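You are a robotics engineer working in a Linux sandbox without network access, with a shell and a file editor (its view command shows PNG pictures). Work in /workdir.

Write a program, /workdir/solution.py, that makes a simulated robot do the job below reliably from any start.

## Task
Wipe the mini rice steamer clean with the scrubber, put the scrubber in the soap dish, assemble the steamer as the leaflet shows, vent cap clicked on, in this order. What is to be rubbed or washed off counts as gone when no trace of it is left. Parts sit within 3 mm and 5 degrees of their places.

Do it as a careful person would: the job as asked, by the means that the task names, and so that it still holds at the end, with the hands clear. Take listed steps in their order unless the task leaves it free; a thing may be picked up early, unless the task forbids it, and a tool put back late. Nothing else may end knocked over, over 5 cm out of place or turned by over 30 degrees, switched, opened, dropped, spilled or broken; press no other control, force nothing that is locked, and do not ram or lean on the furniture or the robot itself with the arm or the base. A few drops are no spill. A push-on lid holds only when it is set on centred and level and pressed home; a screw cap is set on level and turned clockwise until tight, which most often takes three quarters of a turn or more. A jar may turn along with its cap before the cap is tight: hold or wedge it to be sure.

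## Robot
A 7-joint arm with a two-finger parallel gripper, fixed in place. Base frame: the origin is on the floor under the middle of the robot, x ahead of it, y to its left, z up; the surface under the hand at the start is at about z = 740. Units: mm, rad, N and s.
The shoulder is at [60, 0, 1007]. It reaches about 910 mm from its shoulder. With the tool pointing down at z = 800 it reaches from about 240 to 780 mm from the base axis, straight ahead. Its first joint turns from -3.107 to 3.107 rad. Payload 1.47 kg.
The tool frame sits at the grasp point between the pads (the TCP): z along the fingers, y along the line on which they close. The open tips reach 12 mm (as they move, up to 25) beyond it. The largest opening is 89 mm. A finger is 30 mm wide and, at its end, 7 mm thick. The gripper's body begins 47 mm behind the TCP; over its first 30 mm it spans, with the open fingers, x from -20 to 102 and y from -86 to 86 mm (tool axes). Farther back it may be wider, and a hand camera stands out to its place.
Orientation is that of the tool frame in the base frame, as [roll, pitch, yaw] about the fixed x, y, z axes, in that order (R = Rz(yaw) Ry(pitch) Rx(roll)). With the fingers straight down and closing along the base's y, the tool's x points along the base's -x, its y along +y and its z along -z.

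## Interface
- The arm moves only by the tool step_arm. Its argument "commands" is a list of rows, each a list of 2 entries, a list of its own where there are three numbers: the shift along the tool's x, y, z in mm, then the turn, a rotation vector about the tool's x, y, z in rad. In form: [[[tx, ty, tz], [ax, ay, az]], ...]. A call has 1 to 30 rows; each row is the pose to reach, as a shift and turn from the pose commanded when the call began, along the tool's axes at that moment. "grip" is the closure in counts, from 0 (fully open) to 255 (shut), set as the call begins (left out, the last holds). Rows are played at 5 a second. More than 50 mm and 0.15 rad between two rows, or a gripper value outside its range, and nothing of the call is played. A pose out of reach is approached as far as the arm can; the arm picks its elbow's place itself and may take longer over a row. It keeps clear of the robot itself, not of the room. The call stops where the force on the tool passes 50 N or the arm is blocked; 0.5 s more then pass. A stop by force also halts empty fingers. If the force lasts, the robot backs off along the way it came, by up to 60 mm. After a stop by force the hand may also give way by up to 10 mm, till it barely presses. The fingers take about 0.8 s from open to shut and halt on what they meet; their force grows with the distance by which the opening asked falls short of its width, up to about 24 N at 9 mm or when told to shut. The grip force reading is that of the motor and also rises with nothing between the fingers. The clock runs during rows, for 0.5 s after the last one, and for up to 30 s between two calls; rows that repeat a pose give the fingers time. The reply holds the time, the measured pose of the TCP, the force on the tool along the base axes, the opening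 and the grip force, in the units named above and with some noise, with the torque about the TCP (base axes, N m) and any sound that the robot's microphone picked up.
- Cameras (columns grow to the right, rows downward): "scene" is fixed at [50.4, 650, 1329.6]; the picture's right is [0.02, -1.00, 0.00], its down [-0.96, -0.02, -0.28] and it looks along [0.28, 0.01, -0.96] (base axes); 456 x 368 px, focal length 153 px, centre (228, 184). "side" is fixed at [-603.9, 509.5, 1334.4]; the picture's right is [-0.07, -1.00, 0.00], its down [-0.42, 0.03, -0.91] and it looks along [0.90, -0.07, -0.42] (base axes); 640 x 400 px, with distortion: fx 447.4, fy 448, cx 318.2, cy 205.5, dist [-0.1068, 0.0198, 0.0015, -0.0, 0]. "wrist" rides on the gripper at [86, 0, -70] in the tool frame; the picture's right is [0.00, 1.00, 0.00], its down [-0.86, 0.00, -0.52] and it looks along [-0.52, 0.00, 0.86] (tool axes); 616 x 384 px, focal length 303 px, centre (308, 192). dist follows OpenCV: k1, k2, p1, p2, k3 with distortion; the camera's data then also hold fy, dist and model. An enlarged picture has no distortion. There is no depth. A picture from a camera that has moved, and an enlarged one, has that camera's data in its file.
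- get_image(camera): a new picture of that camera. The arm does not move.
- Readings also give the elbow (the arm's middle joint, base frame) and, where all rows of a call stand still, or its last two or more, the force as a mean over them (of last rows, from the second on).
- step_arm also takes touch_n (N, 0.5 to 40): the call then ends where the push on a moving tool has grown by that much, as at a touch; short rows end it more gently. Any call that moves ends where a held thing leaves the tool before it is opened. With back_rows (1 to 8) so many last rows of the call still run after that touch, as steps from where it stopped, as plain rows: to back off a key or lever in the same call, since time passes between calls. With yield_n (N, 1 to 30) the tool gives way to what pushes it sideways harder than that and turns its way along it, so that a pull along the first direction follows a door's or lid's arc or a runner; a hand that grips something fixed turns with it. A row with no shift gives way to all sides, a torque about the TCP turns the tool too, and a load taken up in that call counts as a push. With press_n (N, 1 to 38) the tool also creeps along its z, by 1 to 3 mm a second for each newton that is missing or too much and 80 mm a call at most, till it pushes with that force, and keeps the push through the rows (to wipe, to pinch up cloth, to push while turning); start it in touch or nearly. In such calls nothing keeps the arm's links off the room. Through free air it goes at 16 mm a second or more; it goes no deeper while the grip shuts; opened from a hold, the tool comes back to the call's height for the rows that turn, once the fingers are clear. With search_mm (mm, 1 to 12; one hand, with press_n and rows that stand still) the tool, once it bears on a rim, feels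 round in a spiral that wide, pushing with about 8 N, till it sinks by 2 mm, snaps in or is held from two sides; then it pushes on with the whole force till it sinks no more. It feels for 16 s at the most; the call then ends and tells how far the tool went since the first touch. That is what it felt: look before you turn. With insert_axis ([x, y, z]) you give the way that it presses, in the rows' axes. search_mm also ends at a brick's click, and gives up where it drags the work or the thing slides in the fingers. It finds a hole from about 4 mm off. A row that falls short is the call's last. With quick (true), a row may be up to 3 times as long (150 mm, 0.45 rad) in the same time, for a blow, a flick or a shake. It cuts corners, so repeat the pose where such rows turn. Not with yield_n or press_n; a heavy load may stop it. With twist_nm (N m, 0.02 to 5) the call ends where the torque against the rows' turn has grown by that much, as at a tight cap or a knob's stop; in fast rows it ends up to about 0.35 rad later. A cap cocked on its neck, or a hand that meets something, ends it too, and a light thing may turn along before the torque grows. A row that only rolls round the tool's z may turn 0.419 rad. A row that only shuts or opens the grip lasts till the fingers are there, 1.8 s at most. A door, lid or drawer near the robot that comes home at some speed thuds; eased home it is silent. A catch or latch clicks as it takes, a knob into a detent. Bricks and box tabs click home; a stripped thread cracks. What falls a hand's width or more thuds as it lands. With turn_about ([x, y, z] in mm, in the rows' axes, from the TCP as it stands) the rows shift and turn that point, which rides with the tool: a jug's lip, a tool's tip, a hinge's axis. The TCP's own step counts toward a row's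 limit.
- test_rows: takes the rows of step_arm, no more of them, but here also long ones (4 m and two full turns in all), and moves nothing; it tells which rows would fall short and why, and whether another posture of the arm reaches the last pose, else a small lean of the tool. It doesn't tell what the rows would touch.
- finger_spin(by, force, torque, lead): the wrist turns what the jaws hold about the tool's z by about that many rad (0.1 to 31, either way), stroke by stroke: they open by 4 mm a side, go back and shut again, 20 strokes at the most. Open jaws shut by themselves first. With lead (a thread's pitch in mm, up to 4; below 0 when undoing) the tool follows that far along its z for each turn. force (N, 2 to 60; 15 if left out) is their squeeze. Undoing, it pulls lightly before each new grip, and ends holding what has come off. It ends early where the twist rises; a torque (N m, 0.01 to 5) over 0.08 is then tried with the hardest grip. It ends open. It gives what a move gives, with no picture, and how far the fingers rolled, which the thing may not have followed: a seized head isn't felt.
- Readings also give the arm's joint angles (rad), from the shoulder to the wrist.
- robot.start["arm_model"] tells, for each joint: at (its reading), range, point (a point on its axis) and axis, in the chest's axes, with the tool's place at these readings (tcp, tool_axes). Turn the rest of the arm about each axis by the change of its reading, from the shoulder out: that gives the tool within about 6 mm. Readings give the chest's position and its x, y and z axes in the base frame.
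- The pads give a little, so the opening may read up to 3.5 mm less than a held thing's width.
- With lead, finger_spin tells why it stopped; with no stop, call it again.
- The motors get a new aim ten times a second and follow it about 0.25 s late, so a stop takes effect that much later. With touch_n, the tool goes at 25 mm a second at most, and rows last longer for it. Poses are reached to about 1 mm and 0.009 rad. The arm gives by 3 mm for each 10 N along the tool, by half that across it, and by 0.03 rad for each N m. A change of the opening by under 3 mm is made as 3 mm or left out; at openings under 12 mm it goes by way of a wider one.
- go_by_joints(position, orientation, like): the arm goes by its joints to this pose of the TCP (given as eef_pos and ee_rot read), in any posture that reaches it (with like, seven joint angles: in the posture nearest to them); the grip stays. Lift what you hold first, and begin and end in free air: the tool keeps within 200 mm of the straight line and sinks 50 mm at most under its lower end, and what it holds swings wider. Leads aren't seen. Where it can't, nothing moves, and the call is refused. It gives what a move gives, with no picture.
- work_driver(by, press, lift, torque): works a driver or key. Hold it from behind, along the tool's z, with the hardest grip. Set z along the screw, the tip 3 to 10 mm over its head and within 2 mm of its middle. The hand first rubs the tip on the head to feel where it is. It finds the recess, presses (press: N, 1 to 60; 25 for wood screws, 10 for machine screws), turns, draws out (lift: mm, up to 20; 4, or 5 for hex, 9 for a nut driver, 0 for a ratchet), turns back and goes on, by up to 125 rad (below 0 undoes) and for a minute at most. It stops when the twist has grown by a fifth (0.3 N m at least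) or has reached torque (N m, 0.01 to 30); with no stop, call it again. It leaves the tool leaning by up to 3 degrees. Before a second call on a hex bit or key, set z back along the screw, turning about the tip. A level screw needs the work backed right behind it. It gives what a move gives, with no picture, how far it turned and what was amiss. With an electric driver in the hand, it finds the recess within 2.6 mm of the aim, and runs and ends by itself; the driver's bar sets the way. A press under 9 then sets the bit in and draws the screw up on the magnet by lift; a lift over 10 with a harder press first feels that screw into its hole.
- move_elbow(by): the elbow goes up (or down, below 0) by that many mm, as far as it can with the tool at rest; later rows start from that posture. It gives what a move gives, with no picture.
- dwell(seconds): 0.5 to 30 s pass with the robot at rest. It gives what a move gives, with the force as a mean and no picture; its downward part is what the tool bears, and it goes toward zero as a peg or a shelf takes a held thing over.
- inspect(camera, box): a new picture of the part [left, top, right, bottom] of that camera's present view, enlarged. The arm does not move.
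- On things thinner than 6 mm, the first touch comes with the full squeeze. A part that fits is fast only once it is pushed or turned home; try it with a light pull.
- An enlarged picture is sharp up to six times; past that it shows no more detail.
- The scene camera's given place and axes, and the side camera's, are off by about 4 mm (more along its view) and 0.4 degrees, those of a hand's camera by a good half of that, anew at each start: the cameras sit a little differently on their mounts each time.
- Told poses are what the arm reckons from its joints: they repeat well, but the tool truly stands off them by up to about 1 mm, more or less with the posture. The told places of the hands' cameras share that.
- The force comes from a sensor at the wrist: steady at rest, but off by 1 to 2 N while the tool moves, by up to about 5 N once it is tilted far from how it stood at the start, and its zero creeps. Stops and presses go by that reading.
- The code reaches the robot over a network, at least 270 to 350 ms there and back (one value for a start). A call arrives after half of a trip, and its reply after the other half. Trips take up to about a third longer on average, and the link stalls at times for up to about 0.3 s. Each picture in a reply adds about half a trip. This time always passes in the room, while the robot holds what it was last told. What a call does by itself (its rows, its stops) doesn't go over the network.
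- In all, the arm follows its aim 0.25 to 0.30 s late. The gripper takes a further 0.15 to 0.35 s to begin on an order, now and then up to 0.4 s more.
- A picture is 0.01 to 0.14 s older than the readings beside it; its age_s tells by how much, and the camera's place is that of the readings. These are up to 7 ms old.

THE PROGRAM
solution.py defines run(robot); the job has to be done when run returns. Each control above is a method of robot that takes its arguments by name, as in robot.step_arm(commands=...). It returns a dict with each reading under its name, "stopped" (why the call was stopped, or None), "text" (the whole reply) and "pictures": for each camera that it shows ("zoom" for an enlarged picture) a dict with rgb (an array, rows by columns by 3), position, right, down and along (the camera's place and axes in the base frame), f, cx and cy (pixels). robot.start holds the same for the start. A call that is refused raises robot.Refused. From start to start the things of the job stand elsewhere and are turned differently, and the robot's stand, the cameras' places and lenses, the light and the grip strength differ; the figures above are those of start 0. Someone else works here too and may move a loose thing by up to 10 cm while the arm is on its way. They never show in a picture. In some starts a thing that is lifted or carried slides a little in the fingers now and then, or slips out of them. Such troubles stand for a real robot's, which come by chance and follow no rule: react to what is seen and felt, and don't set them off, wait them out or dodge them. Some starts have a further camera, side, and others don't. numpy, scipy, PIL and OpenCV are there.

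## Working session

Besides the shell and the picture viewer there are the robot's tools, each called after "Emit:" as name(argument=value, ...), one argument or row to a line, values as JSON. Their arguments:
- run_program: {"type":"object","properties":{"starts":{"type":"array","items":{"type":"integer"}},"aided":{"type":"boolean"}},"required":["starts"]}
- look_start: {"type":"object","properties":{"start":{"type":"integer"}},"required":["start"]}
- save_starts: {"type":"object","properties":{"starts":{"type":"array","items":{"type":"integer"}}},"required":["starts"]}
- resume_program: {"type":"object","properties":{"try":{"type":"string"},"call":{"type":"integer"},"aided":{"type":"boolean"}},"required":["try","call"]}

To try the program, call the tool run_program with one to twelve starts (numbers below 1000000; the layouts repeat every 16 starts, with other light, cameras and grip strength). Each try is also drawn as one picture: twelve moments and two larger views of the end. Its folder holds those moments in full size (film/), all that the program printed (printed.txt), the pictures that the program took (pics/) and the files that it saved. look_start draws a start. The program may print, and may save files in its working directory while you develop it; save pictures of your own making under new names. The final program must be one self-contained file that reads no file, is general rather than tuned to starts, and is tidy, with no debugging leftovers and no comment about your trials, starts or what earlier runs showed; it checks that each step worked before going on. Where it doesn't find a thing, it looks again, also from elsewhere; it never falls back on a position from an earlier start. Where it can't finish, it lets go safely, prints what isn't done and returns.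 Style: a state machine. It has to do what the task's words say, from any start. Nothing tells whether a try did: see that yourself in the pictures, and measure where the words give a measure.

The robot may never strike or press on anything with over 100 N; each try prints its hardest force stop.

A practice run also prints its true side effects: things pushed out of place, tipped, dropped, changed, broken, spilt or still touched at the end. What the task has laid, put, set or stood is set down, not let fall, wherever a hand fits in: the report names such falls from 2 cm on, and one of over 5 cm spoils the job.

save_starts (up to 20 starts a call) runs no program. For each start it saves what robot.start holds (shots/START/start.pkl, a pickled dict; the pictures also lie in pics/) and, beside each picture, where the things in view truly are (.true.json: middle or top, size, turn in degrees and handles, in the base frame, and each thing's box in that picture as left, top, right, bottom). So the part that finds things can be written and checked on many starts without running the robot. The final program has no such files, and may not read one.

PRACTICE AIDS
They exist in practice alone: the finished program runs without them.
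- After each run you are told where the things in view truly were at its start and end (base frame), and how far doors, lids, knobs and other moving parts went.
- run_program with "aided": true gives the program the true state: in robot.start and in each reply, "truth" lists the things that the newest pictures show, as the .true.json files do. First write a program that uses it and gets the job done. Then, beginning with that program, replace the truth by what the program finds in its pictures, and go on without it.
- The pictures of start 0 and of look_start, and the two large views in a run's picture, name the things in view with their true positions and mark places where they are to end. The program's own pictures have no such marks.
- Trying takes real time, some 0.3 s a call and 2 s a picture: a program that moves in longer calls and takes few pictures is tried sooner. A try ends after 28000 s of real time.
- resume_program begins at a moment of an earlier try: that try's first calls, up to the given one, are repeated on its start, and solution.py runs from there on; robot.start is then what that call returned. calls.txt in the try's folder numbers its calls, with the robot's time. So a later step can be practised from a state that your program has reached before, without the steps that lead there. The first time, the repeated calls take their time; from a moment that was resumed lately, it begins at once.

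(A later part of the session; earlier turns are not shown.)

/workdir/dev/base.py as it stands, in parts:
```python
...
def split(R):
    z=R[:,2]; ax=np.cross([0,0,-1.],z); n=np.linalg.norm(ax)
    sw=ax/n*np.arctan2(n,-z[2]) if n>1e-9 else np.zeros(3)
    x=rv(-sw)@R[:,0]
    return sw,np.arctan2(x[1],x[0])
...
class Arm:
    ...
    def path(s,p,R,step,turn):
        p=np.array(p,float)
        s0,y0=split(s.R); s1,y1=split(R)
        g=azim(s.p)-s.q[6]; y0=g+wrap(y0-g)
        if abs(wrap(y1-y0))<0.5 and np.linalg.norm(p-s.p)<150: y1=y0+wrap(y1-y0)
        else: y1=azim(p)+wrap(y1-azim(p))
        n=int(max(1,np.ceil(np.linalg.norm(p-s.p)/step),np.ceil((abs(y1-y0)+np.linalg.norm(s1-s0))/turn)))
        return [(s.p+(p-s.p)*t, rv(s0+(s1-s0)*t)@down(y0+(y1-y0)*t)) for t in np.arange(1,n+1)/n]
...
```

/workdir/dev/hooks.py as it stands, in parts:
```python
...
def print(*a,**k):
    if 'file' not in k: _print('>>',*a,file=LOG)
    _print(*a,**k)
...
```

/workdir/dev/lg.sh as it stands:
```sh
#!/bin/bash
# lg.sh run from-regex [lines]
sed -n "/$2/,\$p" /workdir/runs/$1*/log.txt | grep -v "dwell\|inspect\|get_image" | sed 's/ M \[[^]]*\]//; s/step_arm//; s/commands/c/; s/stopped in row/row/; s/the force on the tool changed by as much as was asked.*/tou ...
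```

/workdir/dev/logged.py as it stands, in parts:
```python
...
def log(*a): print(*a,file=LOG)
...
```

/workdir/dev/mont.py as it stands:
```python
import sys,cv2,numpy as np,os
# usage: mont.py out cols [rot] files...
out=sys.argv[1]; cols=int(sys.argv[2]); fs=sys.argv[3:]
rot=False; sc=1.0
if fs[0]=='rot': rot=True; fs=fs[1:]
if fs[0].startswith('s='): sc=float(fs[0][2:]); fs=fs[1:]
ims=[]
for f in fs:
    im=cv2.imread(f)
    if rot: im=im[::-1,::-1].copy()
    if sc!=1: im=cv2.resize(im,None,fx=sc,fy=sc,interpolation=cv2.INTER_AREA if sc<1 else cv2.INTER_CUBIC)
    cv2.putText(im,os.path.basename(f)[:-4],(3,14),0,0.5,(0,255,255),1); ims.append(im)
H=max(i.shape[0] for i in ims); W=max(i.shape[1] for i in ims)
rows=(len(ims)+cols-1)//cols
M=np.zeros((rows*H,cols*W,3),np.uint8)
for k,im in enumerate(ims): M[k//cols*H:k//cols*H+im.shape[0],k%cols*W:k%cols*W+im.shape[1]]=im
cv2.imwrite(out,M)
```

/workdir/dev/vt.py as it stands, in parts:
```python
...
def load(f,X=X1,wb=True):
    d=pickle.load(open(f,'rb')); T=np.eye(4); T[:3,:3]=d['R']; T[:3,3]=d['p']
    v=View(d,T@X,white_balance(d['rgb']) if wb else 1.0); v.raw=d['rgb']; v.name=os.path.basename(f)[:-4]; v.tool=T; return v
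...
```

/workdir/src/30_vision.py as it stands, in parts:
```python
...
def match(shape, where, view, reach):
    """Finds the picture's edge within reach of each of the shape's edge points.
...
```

View /workdir/v/a.png

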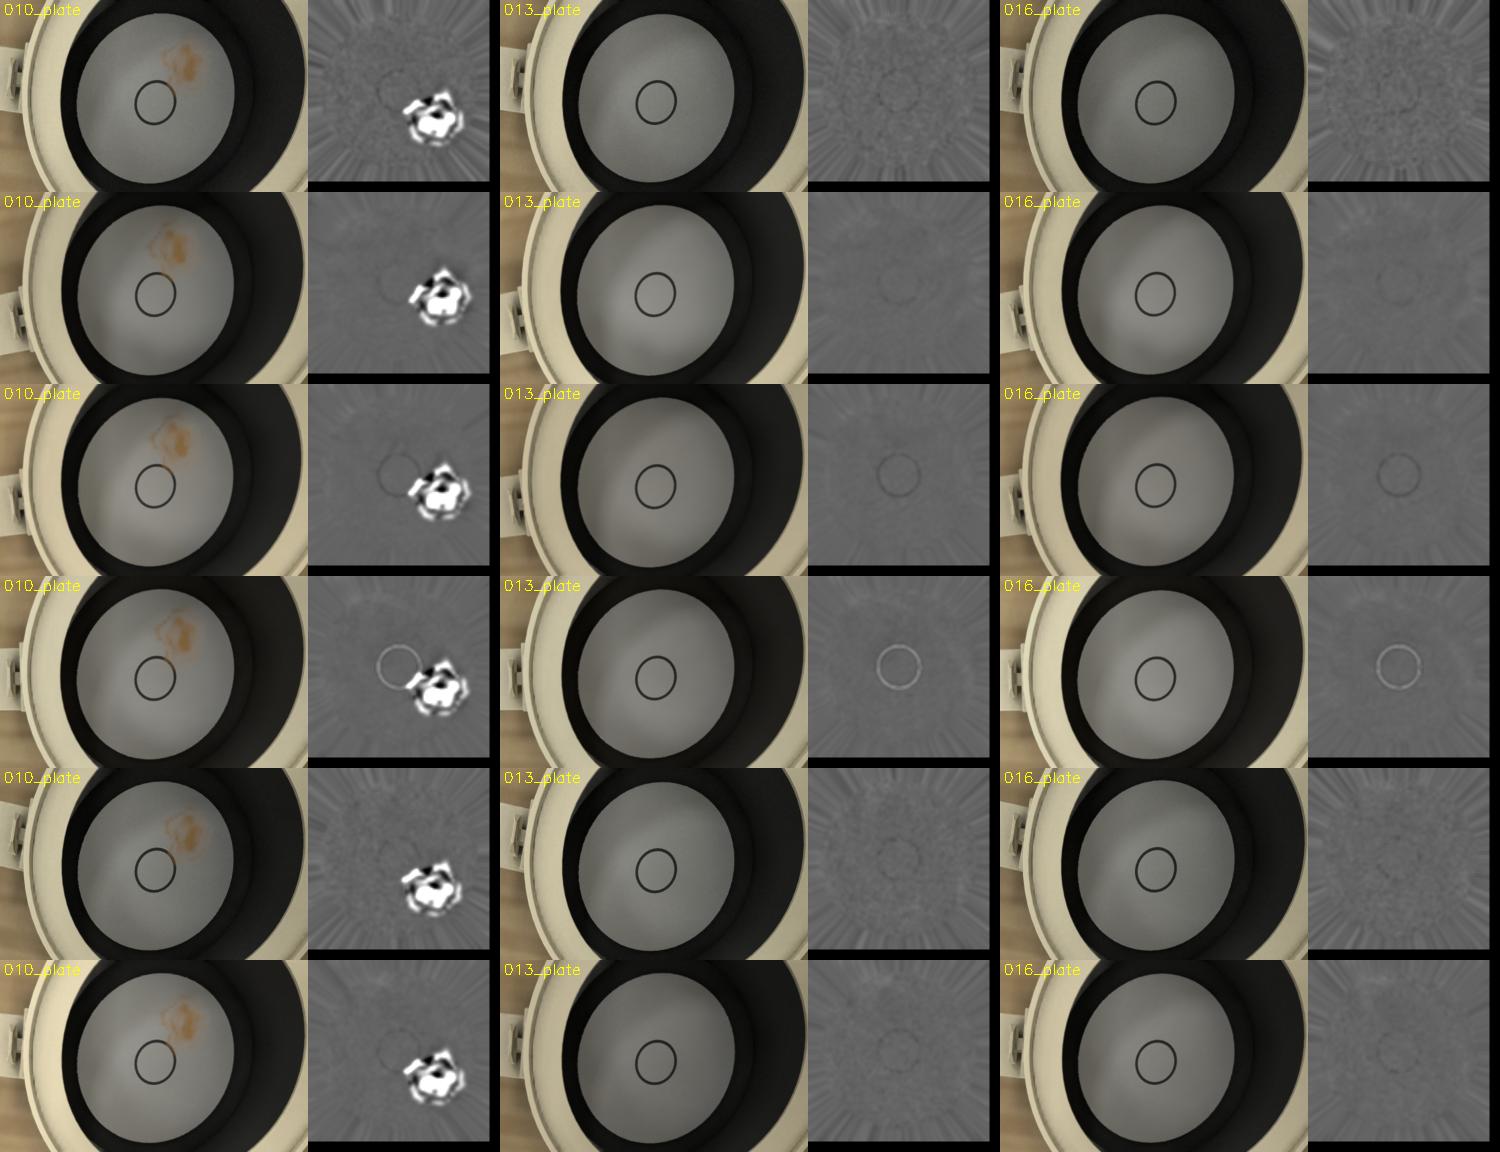

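```bash
cd /workdir && cat > dev/s9.py <<'E'
import glob,numpy as np
from scipy.ndimage import median_filter, minimum_filter
g=np.stack(np.meshgrid(*[np.arange(-60,61.)]*2),-1); R=np.linalg.norm(g,axis=2)
for d in sorted(glob.glob('/workdir/runs/0[12]*_start*')):
    fs=sorted(glob.glob(d+'/ov/*_plate.npy'))
    if len(fs)<3: continue
    out=[]
    for f in fs[:3]:
        rgb=np.load(f); red=np.log((rgb[...,0]+5)/(rgb[...,2]+5)); loc=red-median_filter(red,21); gl=red-np.median(red)
        ok=R<52.8
        lit=rgb[...,0]>0.93*median_filter(rgb[...,0],9)
        out.append('%.3f/%.3f g%.2f n%d/%d'%(loc[ok].max(),loc[ok&lit].max(),gl[ok&lit].max(),(((loc>.04)|(gl>.2))&ok).sum(),(((loc>.04)|(gl>.2))&ok&lit).sum()))
    print(d.split('/')[-1],*out,sep='  ')
E
OMP_NUM_THREADS=1 python dev/s9.py
```

```text
012_start0  0.369/0.369 g0.56 n580/540  0.030/0.030 g0.07 n0/0  0.027/0.027 g0.07 n0/0
014_start1  1.113/1.113 g1.50 n1025/976  1.020/1.020 g1.49 n382/374  1.061/1.061 g1.49 n422/408
014_start10  1.130/1.130 g1.51 n1034/976  1.177/1.177 g1.49 n495/481  1.132/1.132 g1.50 n451/437
014_start2  1.052/1.052 g1.47 n879/842  0.995/0.995 g1.48 n438/424  0.976/0.976 g1.48 n399/390
015_start1  0.384/0.384 g0.59 n592/550  0.010/0.010 g0.05 n0/0  0.011/0.010 g0.05 n0/0
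015_start3  0.388/0.388 g0.58 n586/548  0.016/0.016 g0.06 n0/0  0.014/0.014 g0.05 n0/0
016_start10  0.350/0.350 g0.55 n578/539  0.011/0.011 g0.04 n0/0  0.008/0.008 g0.04 n0/0
016_start2  0.399/0.399 g0.60 n592/551  0.009/0.009 g0.05 n0/0  0.010/0.010 g0.05 n0/0
016_start4  0.393/0.393 g0.59 n591/549  0.012/0.012 g0.05 n0/0  0.014/0.014 g0.05 n0/0
016_start5  0.400/0.400 g0.60 n573/531  0.010/0.010 g0.06 n0/0  0.012/0.012 g0.06 n0/0
016_start6  0.395/0.395 g0.58 n567/529  0.010/0.010 g0.05 n0/0  0.011/0.011 g0.05 n0/0
016_start7  0.385/0.385 g0.58 n584/543  0.007/0.007 g0.05 n0/0  0.008/0.008 g0.04 n0/0
018_start0  0.384/0.384 g0.58 n592/552  0.009/0.009 g0.05 n0/0  0.008/0.008 g0.05 n0/0
018_start10  0.346/0.346 g0.55 n579/537  0.010/0.010 g0.04 n0/0  0.008/0.008 g0.04 n0/0
018_start11  0.384/0.384 g0.59 n592/554  0.008/0.008 g0.04 n0/0  0.010/0.010 g0.04 n0/0
018_start12  0.388/0.388 g0.58 n591/550  0.011/0.011 g0.05 n0/0  0.013/0.013 g0.05 n0/0
018_start13  0.400/0.400 g0.61 n587/550  0.017/0.017 g0.06 n0/0  0.015/0.015 g0.05 n0/0
018_start14  0.393/0.393 g0.60 n599/559  0.013/0.009 g0.05 n0/0  0.011/0.011 g0.05 n0/0
018_start15  0.394/0.394 g0.59 n566/523  0.013/0.013 g0.06 n0/0  0.017/0.017 g0.06 n0/0
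018_start7  0.392/0.392 g0.59 n584/543  0.010/0.010 g0.05 n0/0  0.009/0.009 g0.05 n0/0
018_start8  0.385/0.385 g0.58 n584/543  0.018/0.017 g0.05 n0/0  0.016/0.016 g0.06 n0/0
018_start9  0.382/0.382 g0.57 n590/550  0.015/0.015 g0.05 n0/0  0.010/0.010 g0.05 n0/0
020_start16  0.395/0.395 g0.59 n582/543  0.014/0.013 g0.05 n0/0  0.021/0.014 g0.05 n0/0
020_start17  0.379/0.379 g0.58 n582/542  0.008/0.008 g0.05 n0/0  0.008/0.008 g0.05 n0/0
020_start18  0.407/0.407 g0.60 n589/549  0.014/0.014 g0.06 n0/0  0.014/0.014 g0.05 n0/0
020_start19  0.388/0.388 g0.58 n586/546  0.016/0.013 g0.05 n0/0  0.013/0.013 g0.04 n0/0
020_start27  0.386/0.386 g0.59 n583/543  0.016/0.016 g0.04 n0/0  0.017/0.017 g0.05 n0/0
020_start30  0.387/0.387 g0.59 n592/555  0.010/0.010 g0.05 n0/0  0.009/0.009 g0.05 n0/0
021_start20  0.387/0.387 g0.57 n587/546  0.014/0.014 g0.05 n0/0  0.012/0.012 g0.05 n0/0
021_start21  0.401/0.401 g0.59 n574/531  0.008/0.008 g0.06 n0/0  0.010/0.010 g0.06 n0/0
021_start22  0.394/0.394 g0.59 n572/530  0.009/0.009 g0.05 n0/0  0.007/0.007 g0.05 n0/0
021_start23  0.402/0.402 g0.59 n587/546  0.030/0.010 g0.06 n0/0  0.024/0.009 g0.06 n0/0
021_start24  0.387/0.387 g0.58 n594/555  0.013/0.013 g0.05 n0/0  0.012/0.012 g0.05 n0/0
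021_start25  0.381/0.381 g0.57 n588/549  0.013/0.013 g0.05 n0/0  0.013/0.013 g0.05 n0/0
021_start26  0.348/0.348 g0.55 n572/530  0.012/0.012 g0.05 n0/0  0.011/0.011 g0.05 n0/0
021_start28  0.383/0.383 g0.58 n590/548  0.009/0.009 g0.04 n0/0  0.008/0.008 g0.04 n0/0
021_start29  0.400/0.400 g0.59 n592/553  0.011/0.011 g0.05 n0/0  0.011/0.011 g0.05 n0/0
021_start31  0.404/0.404 g0.60 n570/528  0.009/0.009 g0.04 n0/0  0.011/0.011 g0.05 n0/0
021_start32  0.400/0.400 g0.59 n595/556  0.012/0.012 g0.05 n0/0  0.013/0.013 g0.05 n0/0
021_start33  0.389/0.389 g0.58 n591/548  0.009/0.009 g0.05 n0/0  0.009/0.009 g0.04 n0/0
```

```bash
cd /workdir && python - <<'E'
import json,glob
f=sorted(glob.glob('shots/0/*true.json')+glob.glob('shots/0/pics/*true.json'))
print(f); d=json.load(open(f[0])); print(json.dumps(d)[:1800])
E
ls runs/021_start33; grep "^FIT.*check" runs/021_start33/log.txt | cut -c1-200
```

```text
['shots/0/pics/000_scene.true.json', 'shots/0/pics/000_side.true.json', 'shots/0/pics/000_wrist.true.json']
{"time_s": 0.0, "things": [{"name": "scrubber", "centre": [350.0, 709.0, 809.0], "size": [46.0, 46.0, 130.0], "yaw": 135.0, "tilt": 0, "foot_top_z": [744.0, 874.0], "box": [211, 134, 222, 159]}, {"name": "mini rice steamer", "centre": [396.0, 485.0, 812.0], "size": [244.0, 211.0, 144.0], "yaw": -40.0, "tilt": 0, "foot_top_z": [740.0, 884.0], "box": [248, 105, 304, 164]}, {"name": "wand dish", "top": [257.0, 344.0, 744.0], "size": [100.0, 60.0], "yaw": -133.0}, {"name": "mini steamer pot", "centre": [151.0, 579.0, 787.0], "size": [147.0, 147.0, 87.0], "yaw": 135.0, "tilt": 0, "foot_top_z": [744.0, 831.0], "box": [229, 176, 273, 219]}, {"name": "steam basket", "centre": [561.0, 122.0, 761.0], "size": [145.0, 145.0, 35.0], "yaw": 134.0, "tilt": 0, "foot_top_z": [744.0, 779.0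], "box": [334, 95, 370, 125]}, {"name": "sealing ring", "centre": [619.0, 320.0, 752.0], "size": [170.0, 170.0, 16.0], "yaw": -46.0, "tilt": 0, "foot_top_z": [744.0, 760.0], "box": [284, 86, 322, 119]}, {"name": "mini steamer lid", "centre": [205.0, 767.0, 776.0], "size": [184.0, 198.0, 63.0], "yaw": 73.0, "tilt": 0, "foot_top_z": [744.0, 807.0], "box": [177, 162, 224, 211]}, {"name": "steam valve", "centre": [76.0, 702.0, 754.0], "size": [19.0, 19.0, 21.0], "yaw": 135.0, "tilt": 0, "foot_top_z": [744.0, 765.0]}, {"name": "drip cup", "centre": [332.0, 267.0, 764.0], "size": [26.0, 52.0, 48.0], "yaw": -31.0, "tilt": 0, "foot_top_z": [740.0, 788.0], "box": [315, 150, 335, 165]}, {"name": "paddle holder", "centre": [23.0, 644.0, 771.0], "size": [23.0, 60.0, 55.0], "yaw": 30.0, "tilt": 0, "foot_top_z": [744.0, 799.0], "box": [223, 231, 240, 244]}, {"name": "mini rice paddle", "centre": [722.0, 217.0, 750.0], "size": [13.0, 50.0, 160.0], "yaw": 84.0, "tilt": 90, "foot_top_z": [744.0, 757.0], "box": [307, 75
calls.txt
film
film.png
log.txt
ov
pics
printed.txt
solution.py
st
FIT 021_check_scrubber 0.99 n86 [277.7  96.1 809.8] y37.9 t0.2 d [0.6 1.  0.3] [ 0.   0.2 -0. ] T [278.0, 95.0, 809.0] y125.0 t0 z[744.0, 874.0]
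FIT 029_check_pot 0.97 n188 [469.1  68.8 829.3] y-104.7 t0.1 d [-0.3  0.9  0.4] [0.1 0.1 0. ] T [469.0, 68.0, 829.0] y-20.0 t0 z[786.0, 873.0]
FIT 037_check_basket 0.98 n160 [468.5  69.5 858.4] y60.3 t0.2 d [-0.1  1.2  0.5] [ 0.1  0.2 -0. ] T [469.0, 69.0, 858.0] y151.0 t0 z[841.0, 876.0]
FIT 045_check_ring 0.96 n138 [468.5  67.4 870. ] y30.2 t0.1 d [ 0.2 -0.6  0.3] [ 0.1 -0.1 -0. ] T [469.0, 68.0, 870.0] y121.0 t0 z[862.0, 878.0]
FIT 053_check_lid 0.95 n153 [468.8  68.  903. ] y-90.3 t0.5 d [0.4 0.  0.3] [-0.4  0.2 -0.5] T [475.0, 68.0, 903.0] y-91.0 t0 z[871.0, 934.0]
FIT 061_check_valve 1.00 n77 [509.9  67.5 910.8] y-30.4 t0.1 d [-0.4  0.3 -0.2] [-0.1  0.  -0. ] T [510.0, 67.0, 911.0] y55.0 t0 z[901.0, 922.0]
FIT 076_check_cup 0.98 n165 [469.4 -39.9 824. ] y90.2 t0.9 d [0.3 0.1 0.1] [-0.9  0.  -0. ] T [469.0, -40.0, 824.0] y-90.0 t0 z[800.0, 848.0]
FIT 084_check_holder 0.99 n268 [468.9 174.5 823.1] y-89.9 t0.2 d [-0.1  0.4 -0.7] [-0.2  0.1 -0.3] T [469.0, 175.0, 823.0] y-90.0 t0 z[796.0, 851.0]
FIT 097_check_paddle 1.00 n55 [468.6 182.9 879.7] y-90.2 t2.8 d [ 0.4  4.2 -0.2] [-2.7 -0.3 -0.6] T [469.0, 183.0, 880.0] y-90.0 t3 z[800.0, 960.0]
FIT 098_check_paddle 0.97 n63 [468.8 178.8 880. ] y-89.2 t0.2 d [0.6 0.1 0.2] [ 0.2 -0.1  0.3] T [469.0, 178.0, 880.0] y-90.0 t0 z[800.0, 960.0]
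```

```bash
cd /workdir && cat > dev/b1.py <<'E'
import glob,re,numpy as np,sys
rows=[]
for d in sorted(glob.glob('/workdir/runs/018*')+glob.glob('/workdir/runs/02*')):
    st=pot=bas=ring=None; lastst=None
    for l in open(d+'/log.txt'):
        m=re.match(r'FIT \d+_(\w+?)_(\w+) [\d.]+ n\d+ \[(.*?)\] y(\S+) .*T \[(.*?)\] y(\S+)',l)
        if not m: continue
        p=np.array(m[3].split(),float); T=np.array(m[5].split(','),float); w=m[1]+'_'+m[2]
        if w=='measure_base_steamer' and pot is None: st=p; yaw=np.radians(float(m[6])); Ts=T
        if w=='check_pot': pot=p; Tp=T
        if w=='check_basket': bas=p; Tb=T
        if w=='check_ring': ring=p; Tr=T
    if bas is None: continue
    R=np.array([[np.cos(yaw),-np.sin(yaw)],[np.sin(yaw),np.cos(yaw)]]); ax=Ts[:2]-R@[2.7,0.5]
    f=lambda v:'%s %.1f'%((R.T@v[:2]).round(1),np.linalg.norm(v[:2]))
    print(d.split('/')[-1],'pot',f(pot-st),'bas',f(bas-st),' TRUE pot',f(Tp[:2]-ax),'bas',f(Tb[:2]-ax),'ring',f(Tr[:2]-ax))
E
python dev/b1.py
```

```text
018_start0 pot [-1.4 -0.2] 1.4 bas [-1.1 -0.9] 1.4  TRUE pot [-1.6 -0.5] 1.7 bas [-1.6 -0.5] 1.7 ring [-0.2 -0.7] 0.7
018_start10 pot [-1.1  0.7] 1.3 bas [-0.9  0.6] 1.0  TRUE pot [-1.5  0.4] 1.6 bas [-0.8 -0.3] 0.9 ring [-0.1 -1. ] 1.0
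018_start11 pot [0.7 0.8] 1.0 bas [0.8 1.3] 1.6  TRUE pot [ 0.6 -0.1] 0.6 bas [0.6 1.3] 1.4 ring [ 0.6 -0.1] 0.6
018_start12 pot [-1.1 -0.3] 1.1 bas [-0.8 -0.3] 0.9  TRUE pot [-0.9 -0.1] 0.9 bas [-0.9 -0.1] 0.9 ring [-0.1  0.6] 0.6
018_start13 pot [-1.6  0. ] 1.6 bas [-1.9  0.3] 1.9  TRUE pot [-2.3  0.3] 2.3 bas [-2.3  0.3] 2.3 ring [-0.9  0.6] 1.1
018_start14 pot [-0.4  0. ] 0.4 bas [-0.6  0.5] 0.8  TRUE pot [ 0.6 -0.2] 0.6 bas [-0.1  0.5] 0.5 ring [ 0.6 -0.2] 0.6
018_start15 pot [-1.5  0.5] 1.6 bas [-2.2  0.8] 2.4  TRUE pot [-0.9 -0.1] 0.9 bas [-1.5  0.6] 1.7 ring [-0.2 -0.8] 0.8
018_start7 pot [-1.1 -1.1] 1.6 bas [-0.9 -0.3] 0.9  TRUE pot [-0.4 -1.3] 1.4 bas [-0.3 -0.3] 0.5 ring [ 0.7 -0.4] 0.8
018_start8 pot [-0.7 -0.1] 0.7 bas [-0.6  0.8] 1.0  TRUE pot [-0.8 -0.2] 0.9 bas [-0.8  1.2] 1.5 ring [-0.8  1.2] 1.5
018_start9 pot [-0.8 -0.4] 0.9 bas [-1.2  0.5] 1.3  TRUE pot [-1.5 -0.9] 1.8 bas [-1.5  0.5] 1.6 ring [-0.8  1.2] 1.5
020_start16 pot [-1.1  0.1] 1.1 bas [-0.6  0.5] 0.8  TRUE pot [-1.6 -0.5] 1.7 bas [-0.9  0.1] 0.9 ring [-1.  -1.3] 1.6
020_start17 pot [ 0.2 -0.6] 0.6 bas [-0.3  0.3] 0.4  TRUE pot [ 0.7 -1.5] 1.7 bas [-0.3 -0.5] 0.6 ring [-0.3 -0.5] 0.6
020_start18 pot [0.5 0.2] 0.5 bas [0.6 0.3] 0.6  TRUE pot [0.7 0.3] 0.8 bas [0.7 0.3] 0.8 ring [-1.1 -1. ] 1.5
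020_start19 pot [-0.8  0.1] 0.9 bas [-0.3  0.3] 0.4  TRUE pot [-1.5  0.5] 1.6 bas [-0.8  1.2] 1.5 ring [-0.8  1.2] 1.5
020_start27 pot [-0.8 -0. ] 0.8 bas [-0.3  0.3] 0.4  TRUE pot [-0.9 -0.1] 0.9 bas [-0.9 -0.1] 0.9 ring [-0.9 -0.1] 0.9
020_start30 pot [-1.8 -0.1] 1.8 bas [-2.1  0.1] 2.1  TRUE pot [-0.8 -0.2] 0.9 bas [-1.5  0.5] 1.6 ring [ 0.6 -0.2] 0.6
021_start20 pot [ 0.4 -0.5] 0.6 bas [ 0.6 -0.1] 0.6  TRUE pot [ 0.6 -0.2] 0.6 bas [1.3 0.5] 1.4 ring [-0.1  0.5] 0.5
021_start21 pot [-0.4  0.6] 0.7 bas [0.1 1. ] 1.0  TRUE pot [-0.3  0.4] 0.5 bas [-0.3  1.4] 1.4 ring [ 0.7 -0.6] 0.9
021_start22 pot [-0.5 -0.6] 0.8 bas [-0.2 -0.2] 0.3  TRUE pot [-0.3 -0.3] 0.5 bas [-0.3 -0.3] 0.5 ring [0.7 0.6] 0.9
021_start23 pot [-1.9 -0.4] 2.0 bas [-2.2  0. ] 2.2  TRUE pot [-2.3 -0.2] 2.4 bas [-2.3 -0.2] 2.4 ring [ 0.7 -0.4] 0.8
021_start24 pot [-1.2 -0.2] 1.2 bas [-1.3 -0.1] 1.3  TRUE pot [-1.5  0.5] 1.6 bas [-1.5  0.5] 1.6 ring [-0.8 -0.2] 0.9
021_start25 pot [-0.5 -0.6] 0.8 bas [-0.3 -1. ] 1.0  TRUE pot [-1.5 -0.9] 1.8 bas [-0.8 -1.6] 1.8 ring [-0.8 -0.2] 0.9
021_start26 pot [-0.6  0.7] 0.9 bas [-0.3  0.3] 0.4  TRUE pot [-0.8 -0.3] 0.9 bas [-0.8 -0.3] 0.9 ring [-0.8 -0.3] 0.9
021_start28 pot [-1.7 -0.6] 1.8 bas [-2.  -0.8] 2.2  TRUE pot [-2.3 -0. ] 2.3 bas [-2.3 -0. ] 2.3 ring [-1.5  0.6] 1.7
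021_start29 pot [-1.3  0.4] 1.4 bas [-1.   0.9] 1.3  TRUE pot [-1.5 -0.2] 1.5 bas [-1.7  1.2] 2.1 ring [-0.9  0.6] 1.1
021_start31 pot [-1.3 -0.4] 1.3 bas [-1.  -0.4] 1.1  TRUE pot [-0.9 -0.1] 0.9 bas [-0.9 -0.1] 0.9 ring [ 0.6 -0.1] 0.6
021_start32 pot [-0.8  0.2] 0.9 bas [-0.5  0.3] 0.6  TRUE pot [-0.9  0.1] 0.9 bas [-0.9  0.1] 0.9 ring [-1.  -1.3] 1.6
021_start33 pot [-0.9 -0.3] 0.9 bas [-1.6 -0.9] 1.8  TRUE pot [-0.3 -0.5] 0.6 bas [-1.3 -0.5] 1.4 ring [-0.3 -0.5] 0.6
```

```bash
cd /workdir && cat > dev/b2.py <<'E'
import glob,re,numpy as np,sys
sys.path.insert(0,'/workdir/dev')
rows=[]
for d in sorted(glob.glob('/workdir/runs/018*')+glob.glob('/workdir/runs/02*')):
    st=None; state=''; F=None
    for l in open(d+'/log.txt'):
        if l.startswith('=='): state=l
        m=re.match(r'\s+(\d+) \d+s step_arm (\{.*?\}) \[(.*?)\] F \[(.*?)\]',l)
        if m and 'place pot' in state and 'touch_n' in m[2]: tcp=np.array(m[3].split(','),float); F=np.array(m[4].split(','),float)
        m=re.match(r'FIT \d+_(\w+?)_(\w+) [\d.]+ n\d+ \[(.*?)\] y(\S+) t(\S+)',l)
        if not m: continue
        p=np.array(m[3].split(),float); w=m[1]+'_'+m[2]
        if w=='measure_base_steamer': st=p
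        if w=='measure_held_pot': hp=p; ht=m[5]
        if w=='check_pot':
            u=(tcp-st)[:2]; r=np.linalg.norm(u); u/=r; B=np.array([u,[-u[1],u[0]]])
            print(d.split('/')[-1],'r %.1f'%r,'off',(B@(p-st)[:2]).round(1),'F',(B@F[:2]).round(1),F[2],'held',(B@(hp-st)[:2]).round(1),ht); rows.append(B@(p-st)[:2])
print(np.mean(rows,0),np.std(rows,0))
E
python dev/b2.py; dev/lg.sh 021_start23 '== place pot' 24 220
```

```text
018_start0 r 72.2 off [1.4 0.2] F [0.2 0.7] 0.5 held [0.3 0.5] 0.1
018_start10 r 71.9 off [ 1.1 -0.7] F [-0.6  0.6] 1.1 held [0. 0.] 0.2
018_start11 r 71.6 off [-0.7 -0.7] F [-0.1  0.4] -0.1 held [-0.3  0.1] 0.2
018_start12 r 71.7 off [1.1 0.3] F [-0.1  0.1] 0.3 held [0.7 0.1] 0.5
018_start13 r 72.0 off [ 1.6 -0. ] F [0.3 0.3] -2.5 held [0.4 0.1] 0.2
018_start14 r 72.4 off [0.4 0. ] F [-0.7  0.7] 0.6 held [-0.3 -0. ] 0.1
018_start15 r 70.8 off [ 1.5 -0.6] F [-0.1  0.9] 0.4 held [0.7 1. ] 0.2
018_start7 r 71.9 off [1.1 1.1] F [-0.5  0. ] 1.1 held [0.  0.1] 0.2
018_start8 r 72.2 off [0.7 0.1] F [-0.3  0.6] 0.0 held [-0.5 -0.2] 0.1
018_start9 r 71.7 off [0.8 0.3] F [-1.4 -0.8] -0.5 held [0.2 0.2] 0.1
020_start16 r 72.1 off [ 1.1 -0.1] F [ 0.3 -0.2] 1.0 held [ 0.1 -0.3] 0.2
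020_start17 r 72.3 off [-0.2  0.6] F [-0.5  0.8] 0.4 held [-0.3 -0.3] 0.1
020_start18 r 71.6 off [-0.5 -0.2] F [-0.1  0.3] 0.2 held [0.4 0. ] 0.1
020_start19 r 71.5 off [ 0.8 -0.2] F [-0.4 -0.3] -0.9 held [-0.4 -0.5] 0.2
020_start27 r 71.3 off [0.8 0.1] F [ 0.5 -0.2] -0.2 held [ 1.  -0.2] 0.4
020_start30 r 71.6 off [1.8 0.1] F [0.1 0.6] 0.1 held [-0.6  0. ] 0.4
021_start20 r 71.3 off [-0.4  0.5] F [-0.6  0. ] 0.4 held [0.6 0.4] 0.2
021_start21 r 72.3 off [ 0.4 -0.6] F [0.1 0.2] 0.5 held [0.5 0.1] 0.5
021_start22 r 71.4 off [0.5 0.6] F [0.5 0.3] 0.8 held [ 0.3 -0.1] 0.2
021_start23 r 71.4 off [1.9 0.4] F [-0.4  0.6] 0.5 held [-0.2  0. ] 0.1
021_start24 r 73.3 off [1.2 0.2] F [ 0.3 -0. ] -0.2 held [0.1 0.6] 0.1
021_start25 r 72.0 off [0.5 0.6] F [-0.6  0.6] 0.5 held [0.4 0.7] 0.2
021_start26 r 71.4 off [0.9 0.2] F [ 0.  -0.5] 0.4 held [-0.3  0.1] 0.3
021_start28 r 71.8 off [1.7 0.6] F [-0.1 -0.1] 0.0 held [-0.1 -0.8] 0.2
021_start29 r 71.0 off [ 1.3 -0.4] F [ 0.4 -0.4] 0.2 held [ 0.5 -0.7] 0.3
021_start31 r 70.6 off [1.3 0.4] F [-0.4  0.1] 0.2 held [ 0.4 -0.1] 0.3
021_start32 r 72.4 off [ 0.8 -0.2] F [-0.2 -0.6] 0.5 held [ 0.5 -0.3] 0.3
021_start33 r 72.5 off [0.9 0.3] F [-0.4  0.7] 0.0 held [0.3 0.5] 0.1
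[0.85244444 0.10800677] [0.65756358 0.43996463]
== place pot call 106
 107 247s {c: 17} [509.2, 90.0, 1019.8] F [-0.1, 0.0, -1.5] gap 10.4 
 108 248s {c: 1} [508.5, 89.1, 1014.6] F [0.0, 0.4, -1.4] gap 10.4 
FIT 025_measure_base_steamer 0.97 n101 [512.6 16.8 809.1] y-86.6 t0.0 d [-0.3 -1.1 -0. ] [0. 0. 0.2] T [514.0, 14.0, 812.0] y-87.0 t0 z[740.0, 884.0]
FIT 026_measure_held_pot 0.99 n152 [512.3 16.6 965.8] y-87.0 t1.2 d [-0.3 1.1 -0.8] [-0.9 -0. 0.1] T [512.0, 16.0, 967.0] y1.0 t1 z[921.0, 1012.0]
 112 252s {c: 5} [508.5, 88.4, 966.1] F [-0.3, 0.1, -1.3] gap 10.4 
FIT 027_measure_held_pot 0.99 n152 [512.8 16.6 915.3] y-86.6 t0.1 d [-0. -0. -0.1] [ 0. -0. 0.] T [513.0, 16.0, 916.0] y1.0 t0 z[873.0, 960.0]
FIT 028_measure_base_steamer 0.91 n91 [512.8 16.8 808.9] y-86.5 t0.0 d [ 0.2 0. -0.3] [0. 0. 0.1] T [514.0, 14.0, 812.0] y-87.0 t0 z[740.0, 884.0]
 116 262s {c: 30, touch_n: 4} [508.4, 88.1, 889.0] F [-0.6, -0.4, 0.5] gap 10.4 q [ 0.5 0.14 -0.15 2.13 -0.41 1.03 0.53] STOP row 29: touch
## pot short by 10.2
 117 263s {c: 1} [507.9, 87.9, 892.3] F [-0.2, -0.1, -1.5] gap 10.4 
 118 265s {c: 4, grip: 173} [508.7, 88.7, 892.8] F [0.7, 0.1, 2.0] gap 28.8 
== check pot call 118
 119 266s {c: 2} [506.2, 110.4, 947.3] F [0.0, 0.2, -0.2] gap 28.8 
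FIT 029_check_pot 0.97 n190 [512.3 18.7 828.6] y-86.5 t0.1 d [-0.5 1.8 0.4] [ 0. 0.1 -0. ] T [513.0, 19.0, 829.0] y1.0 t0 z[786.0, 873.0]
## pot away 1.9,0.4 [-1.9 -0.5 45.6] [-0.1 0. -0. ] 0.97
== choose pot call 121
== pick basket call 121
 122 270s {c: 4, grip: 152} [506.5, 110.4, 947.2] F [-0.2, 0.1, 0.2] gap 35.6 
 123 271s {c: 1} [506.4, 114.5, 957.1] F [0.0, 0.0, -0.1] gap 35.6 
 124 275s {c: 15} [369.5, -349.1, 949.7] F [0.0, -0.2, 0.0] gap 35.6 
 125 276s {c: 4} [367.5, -349.7, 885.5] F [0.0, -0.1, 0.0] gap 35.6 
FIT 030_pick_basket 0.91 n199 [ 366.9 -348.8 760.9] y0.0 t0.0 d [-1.1 0.1 -1.1] [0. 0. 0.] T [367.0, -349.0, 761.0] y90.0 t0 z[744.0, 779.0]
 128 280s {c: 3} [366.4, -348.7, 814.1] F [0.1, 0.0, -0.1] gap 35.6 
```

```bash
cd /workdir && cat > dev/b3.py <<'E'
import glob,re,numpy as np,sys,collections
D=collections.defaultdict(list)
for pat in sys.argv[1:]:
  for d in sorted(glob.glob(f'/workdir/runs/{pat}*')):
    for l in open(d+'/log.txt'):
        if l.startswith('=='): state=l.split()
        m=re.match(r'FIT (\d+)_(\w+)_([a-z]+) ([\d.]+) n(\d+)',l)
        if m: D[(m[2],m[3],state[state.index('call')-1] if m[2]=='measure_base' else '')].append((float(m[4]),int(m[5]),d.split('t')[-1]+'#'+m[1]))
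for k,v in sorted(D.items()):
    v.sort(); print(' '.join(k).ljust(34),len(v),'med %.2f'%np.median([a[0] for a in v]),'nmin',min(a[1] for a in v),' '.join('%.2f/%d(%s)'%a for a in v[:4]))
E
python dev/b3.py 020 021
```

```text
calibrate steamer                  90 med 0.94 nmin 188 0.89/197(32#002) 0.90/188(16#002) 0.90/199(18#002) 0.91/196(29#002)
check basket                       18 med 0.98 nmin 160 0.96/161(30#037) 0.97/160(26#037) 0.97/160(29#037) 0.97/161(16#037)
check cup                          18 med 0.99 nmin 163 0.93/165(26#076) 0.96/163(29#076) 0.98/163(32#076) 0.98/165(16#076)
check holder                       18 med 1.00 nmin 266 0.99/267(27#091) 0.99/267(31#084) 0.99/268(16#085) 0.99/268(20#086)
check lid                          18 med 0.95 nmin 140 0.93/145(30#053) 0.93/152(16#053) 0.93/152(18#056) 0.93/156(29#053)
check paddle                       19 med 1.00 nmin 55 0.96/56(29#096) 0.97/63(33#098) 0.98/56(17#097) 0.98/56(22#097)
check pot                          18 med 0.97 nmin 188 0.95/189(18#030) 0.96/189(25#029) 0.96/190(29#029) 0.97/188(16#029)
check ring                         18 med 0.97 nmin 109 0.96/109(21#045) 0.96/116(22#045) 0.96/124(16#045) 0.96/126(18#048)
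check scrubber                     18 med 0.99 nmin 72 0.97/72(30#021) 0.98/84(17#021) 0.98/87(29#021) 0.99/72(16#021)
check valve                        18 med 1.00 nmin 75 0.99/78(16#061) 1.00/75(18#064) 1.00/76(23#061) 1.00/76(32#061)
measure_base dish scrubber         36 med 1.00 nmin 65 0.60/90(18#017) 0.62/77(28#017) 0.66/74(27#020) 0.66/87(18#020)
measure_base holder paddle         36 med 0.99 nmin 144 0.91/162(29#095) 0.94/144(31#095) 0.96/197(29#092) 0.97/172(24#098)
measure_base lid cap               38 med 0.82 nmin 86 0.73/89(17#068) 0.73/99(26#068) 0.73/113(26#065) 0.74/92(22#069)
measure_base lid valve             36 med 0.86 nmin 86 0.75/115(26#060) 0.79/130(26#057) 0.83/94(17#060) 0.83/95(24#063)
measure_base pot basket            36 med 1.00 nmin 15 0.94/34(26#033) 1.00/15(24#039) 1.00/18(21#036) 1.00/19(21#033)
measure_base steamer cup           36 med 0.89 nmin 22 0.77/22(16#075) 0.77/22(23#075) 0.77/22(24#078) 0.77/22(25#075)
measure_base steamer holder        38 med 0.96 nmin 19 0.86/22(26#083) 0.88/26(26#080) 0.92/26(23#080) 0.92/26(29#080)
measure_base steamer lid           36 med 0.00 nmin 0 0.00/0(17#049) 0.00/0(17#052) 0.00/0(18#052) 0.00/0(18#055)
measure_base steamer pot           36 med 0.94 nmin 86 0.89/97(29#028) 0.91/87(22#028) 0.91/90(17#028) 0.91/90(18#029)
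measure_base steamer ring          36 med 0.93 nmin 53 0.83/53(18#047) 0.87/63(29#044) 0.88/56(28#044) 0.88/59(23#044)
measure_base steamer scrubber      54 med 0.93 nmin 151 0.86/153(31#009) 0.87/153(21#012) 0.88/154(31#012) 0.89/152(21#009)
measure_held basket                36 med 0.97 nmin 141 0.94/144(28#035) 0.94/145(22#035) 0.94/146(16#034) 0.95/144(28#034)
measure_held cap                   39 med 0.97 nmin 177 0.79/183(22#067) 0.79/183(22#068) 0.81/180(31#067) 0.82/180(21#067)
measure_held cup                   36 med 0.98 nmin 159 0.83/163(26#073) 0.97/163(16#074) 0.97/163(26#074) 0.97/164(23#074)
measure_held holder                39 med 0.93 nmin 235 0.85/238(18#085) 0.87/238(22#083) 0.89/246(16#082) 0.90/238(25#081)
measure_held lid                   36 med 0.91 nmin 122 0.86/125(18#054) 0.87/125(18#053) 0.87/127(17#051) 0.88/123(22#051)
measure_held paddle                61 med 0.91 nmin 26 0.85/33(25#088) 0.85/41(24#097) 0.85/46(23#094) 0.85/46(23#095)
measure_held pot                   36 med 0.99 nmin 149 0.95/154(27#027) 0.95/158(25#026) 0.96/150(18#028) 0.96/155(22#027)
measure_held ring                  36 med 0.92 nmin 68 0.86/83(30#043) 0.87/79(19#043) 0.87/84(33#043) 0.87/85(29#042)
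measure_held scrubber              74 med 0.91 nmin 68 0.78/88(24#019) 0.78/88(24#020) 0.81/88(31#018) 0.81/88(31#019)
measure_held valve                 36 med 1.00 nmin 68 1.00/68(16#059) 1.00/68(22#058) 1.00/68(22#059) 1.00/69(16#058)
pick basket                        58 med 0.93 nmin 173 0.12/173(18#032) 0.18/173(24#032) 0.89/174(16#031) 0.90/376(16#032)
pick cap                           54 med 0.93 nmin 275 0.81/275(18#065) 0.83/275(22#062) 0.83/550(18#067) 0.84/275(18#066)
pick cup                           54 med 0.86 nmin 223 0.72/224(31#069) 0.74/223(22#071) 0.74/224(18#072) 0.77/446(22#072)
pick holder                        55 med 1.00 nmin 286 0.51/297(27#083) 0.99/297(23#077) 0.99/300(33#077) 1.00/286(18#081)
pick lid                           54 med 0.95 nmin 143 0.89/146(18#050) 0.90/144(22#047) 0.91/148(33#047) 0.91/152(29#047)
pick paddle                        110 med 0.93 nmin 62 0.00/81(25#090) 0.78/79(19#090) 0.80/87(19#089) 0.83/96(16#086)
pick pot                           56 med 0.99 nmin 182 0.12/185(20#023) 0.98/198(16#022) 0.98/206(29#022) 0.98/381(16#024)
pick ring                          56 med 1.00 nmin 108 0.00/117(27#039) 0.89/332(26#040) 0.93/309(22#040) 0.93/330(20#042)
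pick scrubber                      54 med 0.97 nmin 89 0.92/90(16#006) 0.93/112(18#007) 0.94/90(32#006) 0.94/96(16#007)
pick valve                         54 med 1.00 nmin 163 0.94/163(18#058) 0.97/163(31#055) 0.98/163(16#054) 0.98/163(29#055)
```

```bash
cd /workdir && grep -h "measure_held_paddle" runs/02[01]*/log.txt /dev/null | awk '{print $4}' | sort -t n -k2 -n | uniq -c | head -8; grep "measure_held_paddle.* n2[0-9] " runs/02[01]*/log.txt | cut -c1-150; rm -f v/a.png; python dev/mont.py v/a.png 3 s=0.7 runs/020_start18/ov/017*.jpg runs/020_start27/ov/020*.jpg runs/021_start31/ov/069*.jpg runs/021_start22/ov/071*.jpg runs/021_start22/ov/067*.jpg runs/020_start17/ov/068*.jpg runs/021_start25/ov/088*.jpg runs/020_start27/ov/083*.jpg runs/021_start24/ov/019*.jpg
```

```text
      1 n26
      2 n32
     12 n33
      1 n34
      1 n39
      3 n41
      1 n43
      1 n44
runs/021_start31/log.txt:FIT 088_measure_held_paddle 0.88 n26 [706.5 174.6 811.6] y-104.7 t89.5 d [ 0.3 -0.4 -0.8] [ 0.   0.6 -0.2] T [706.0, 174.0, 8
```

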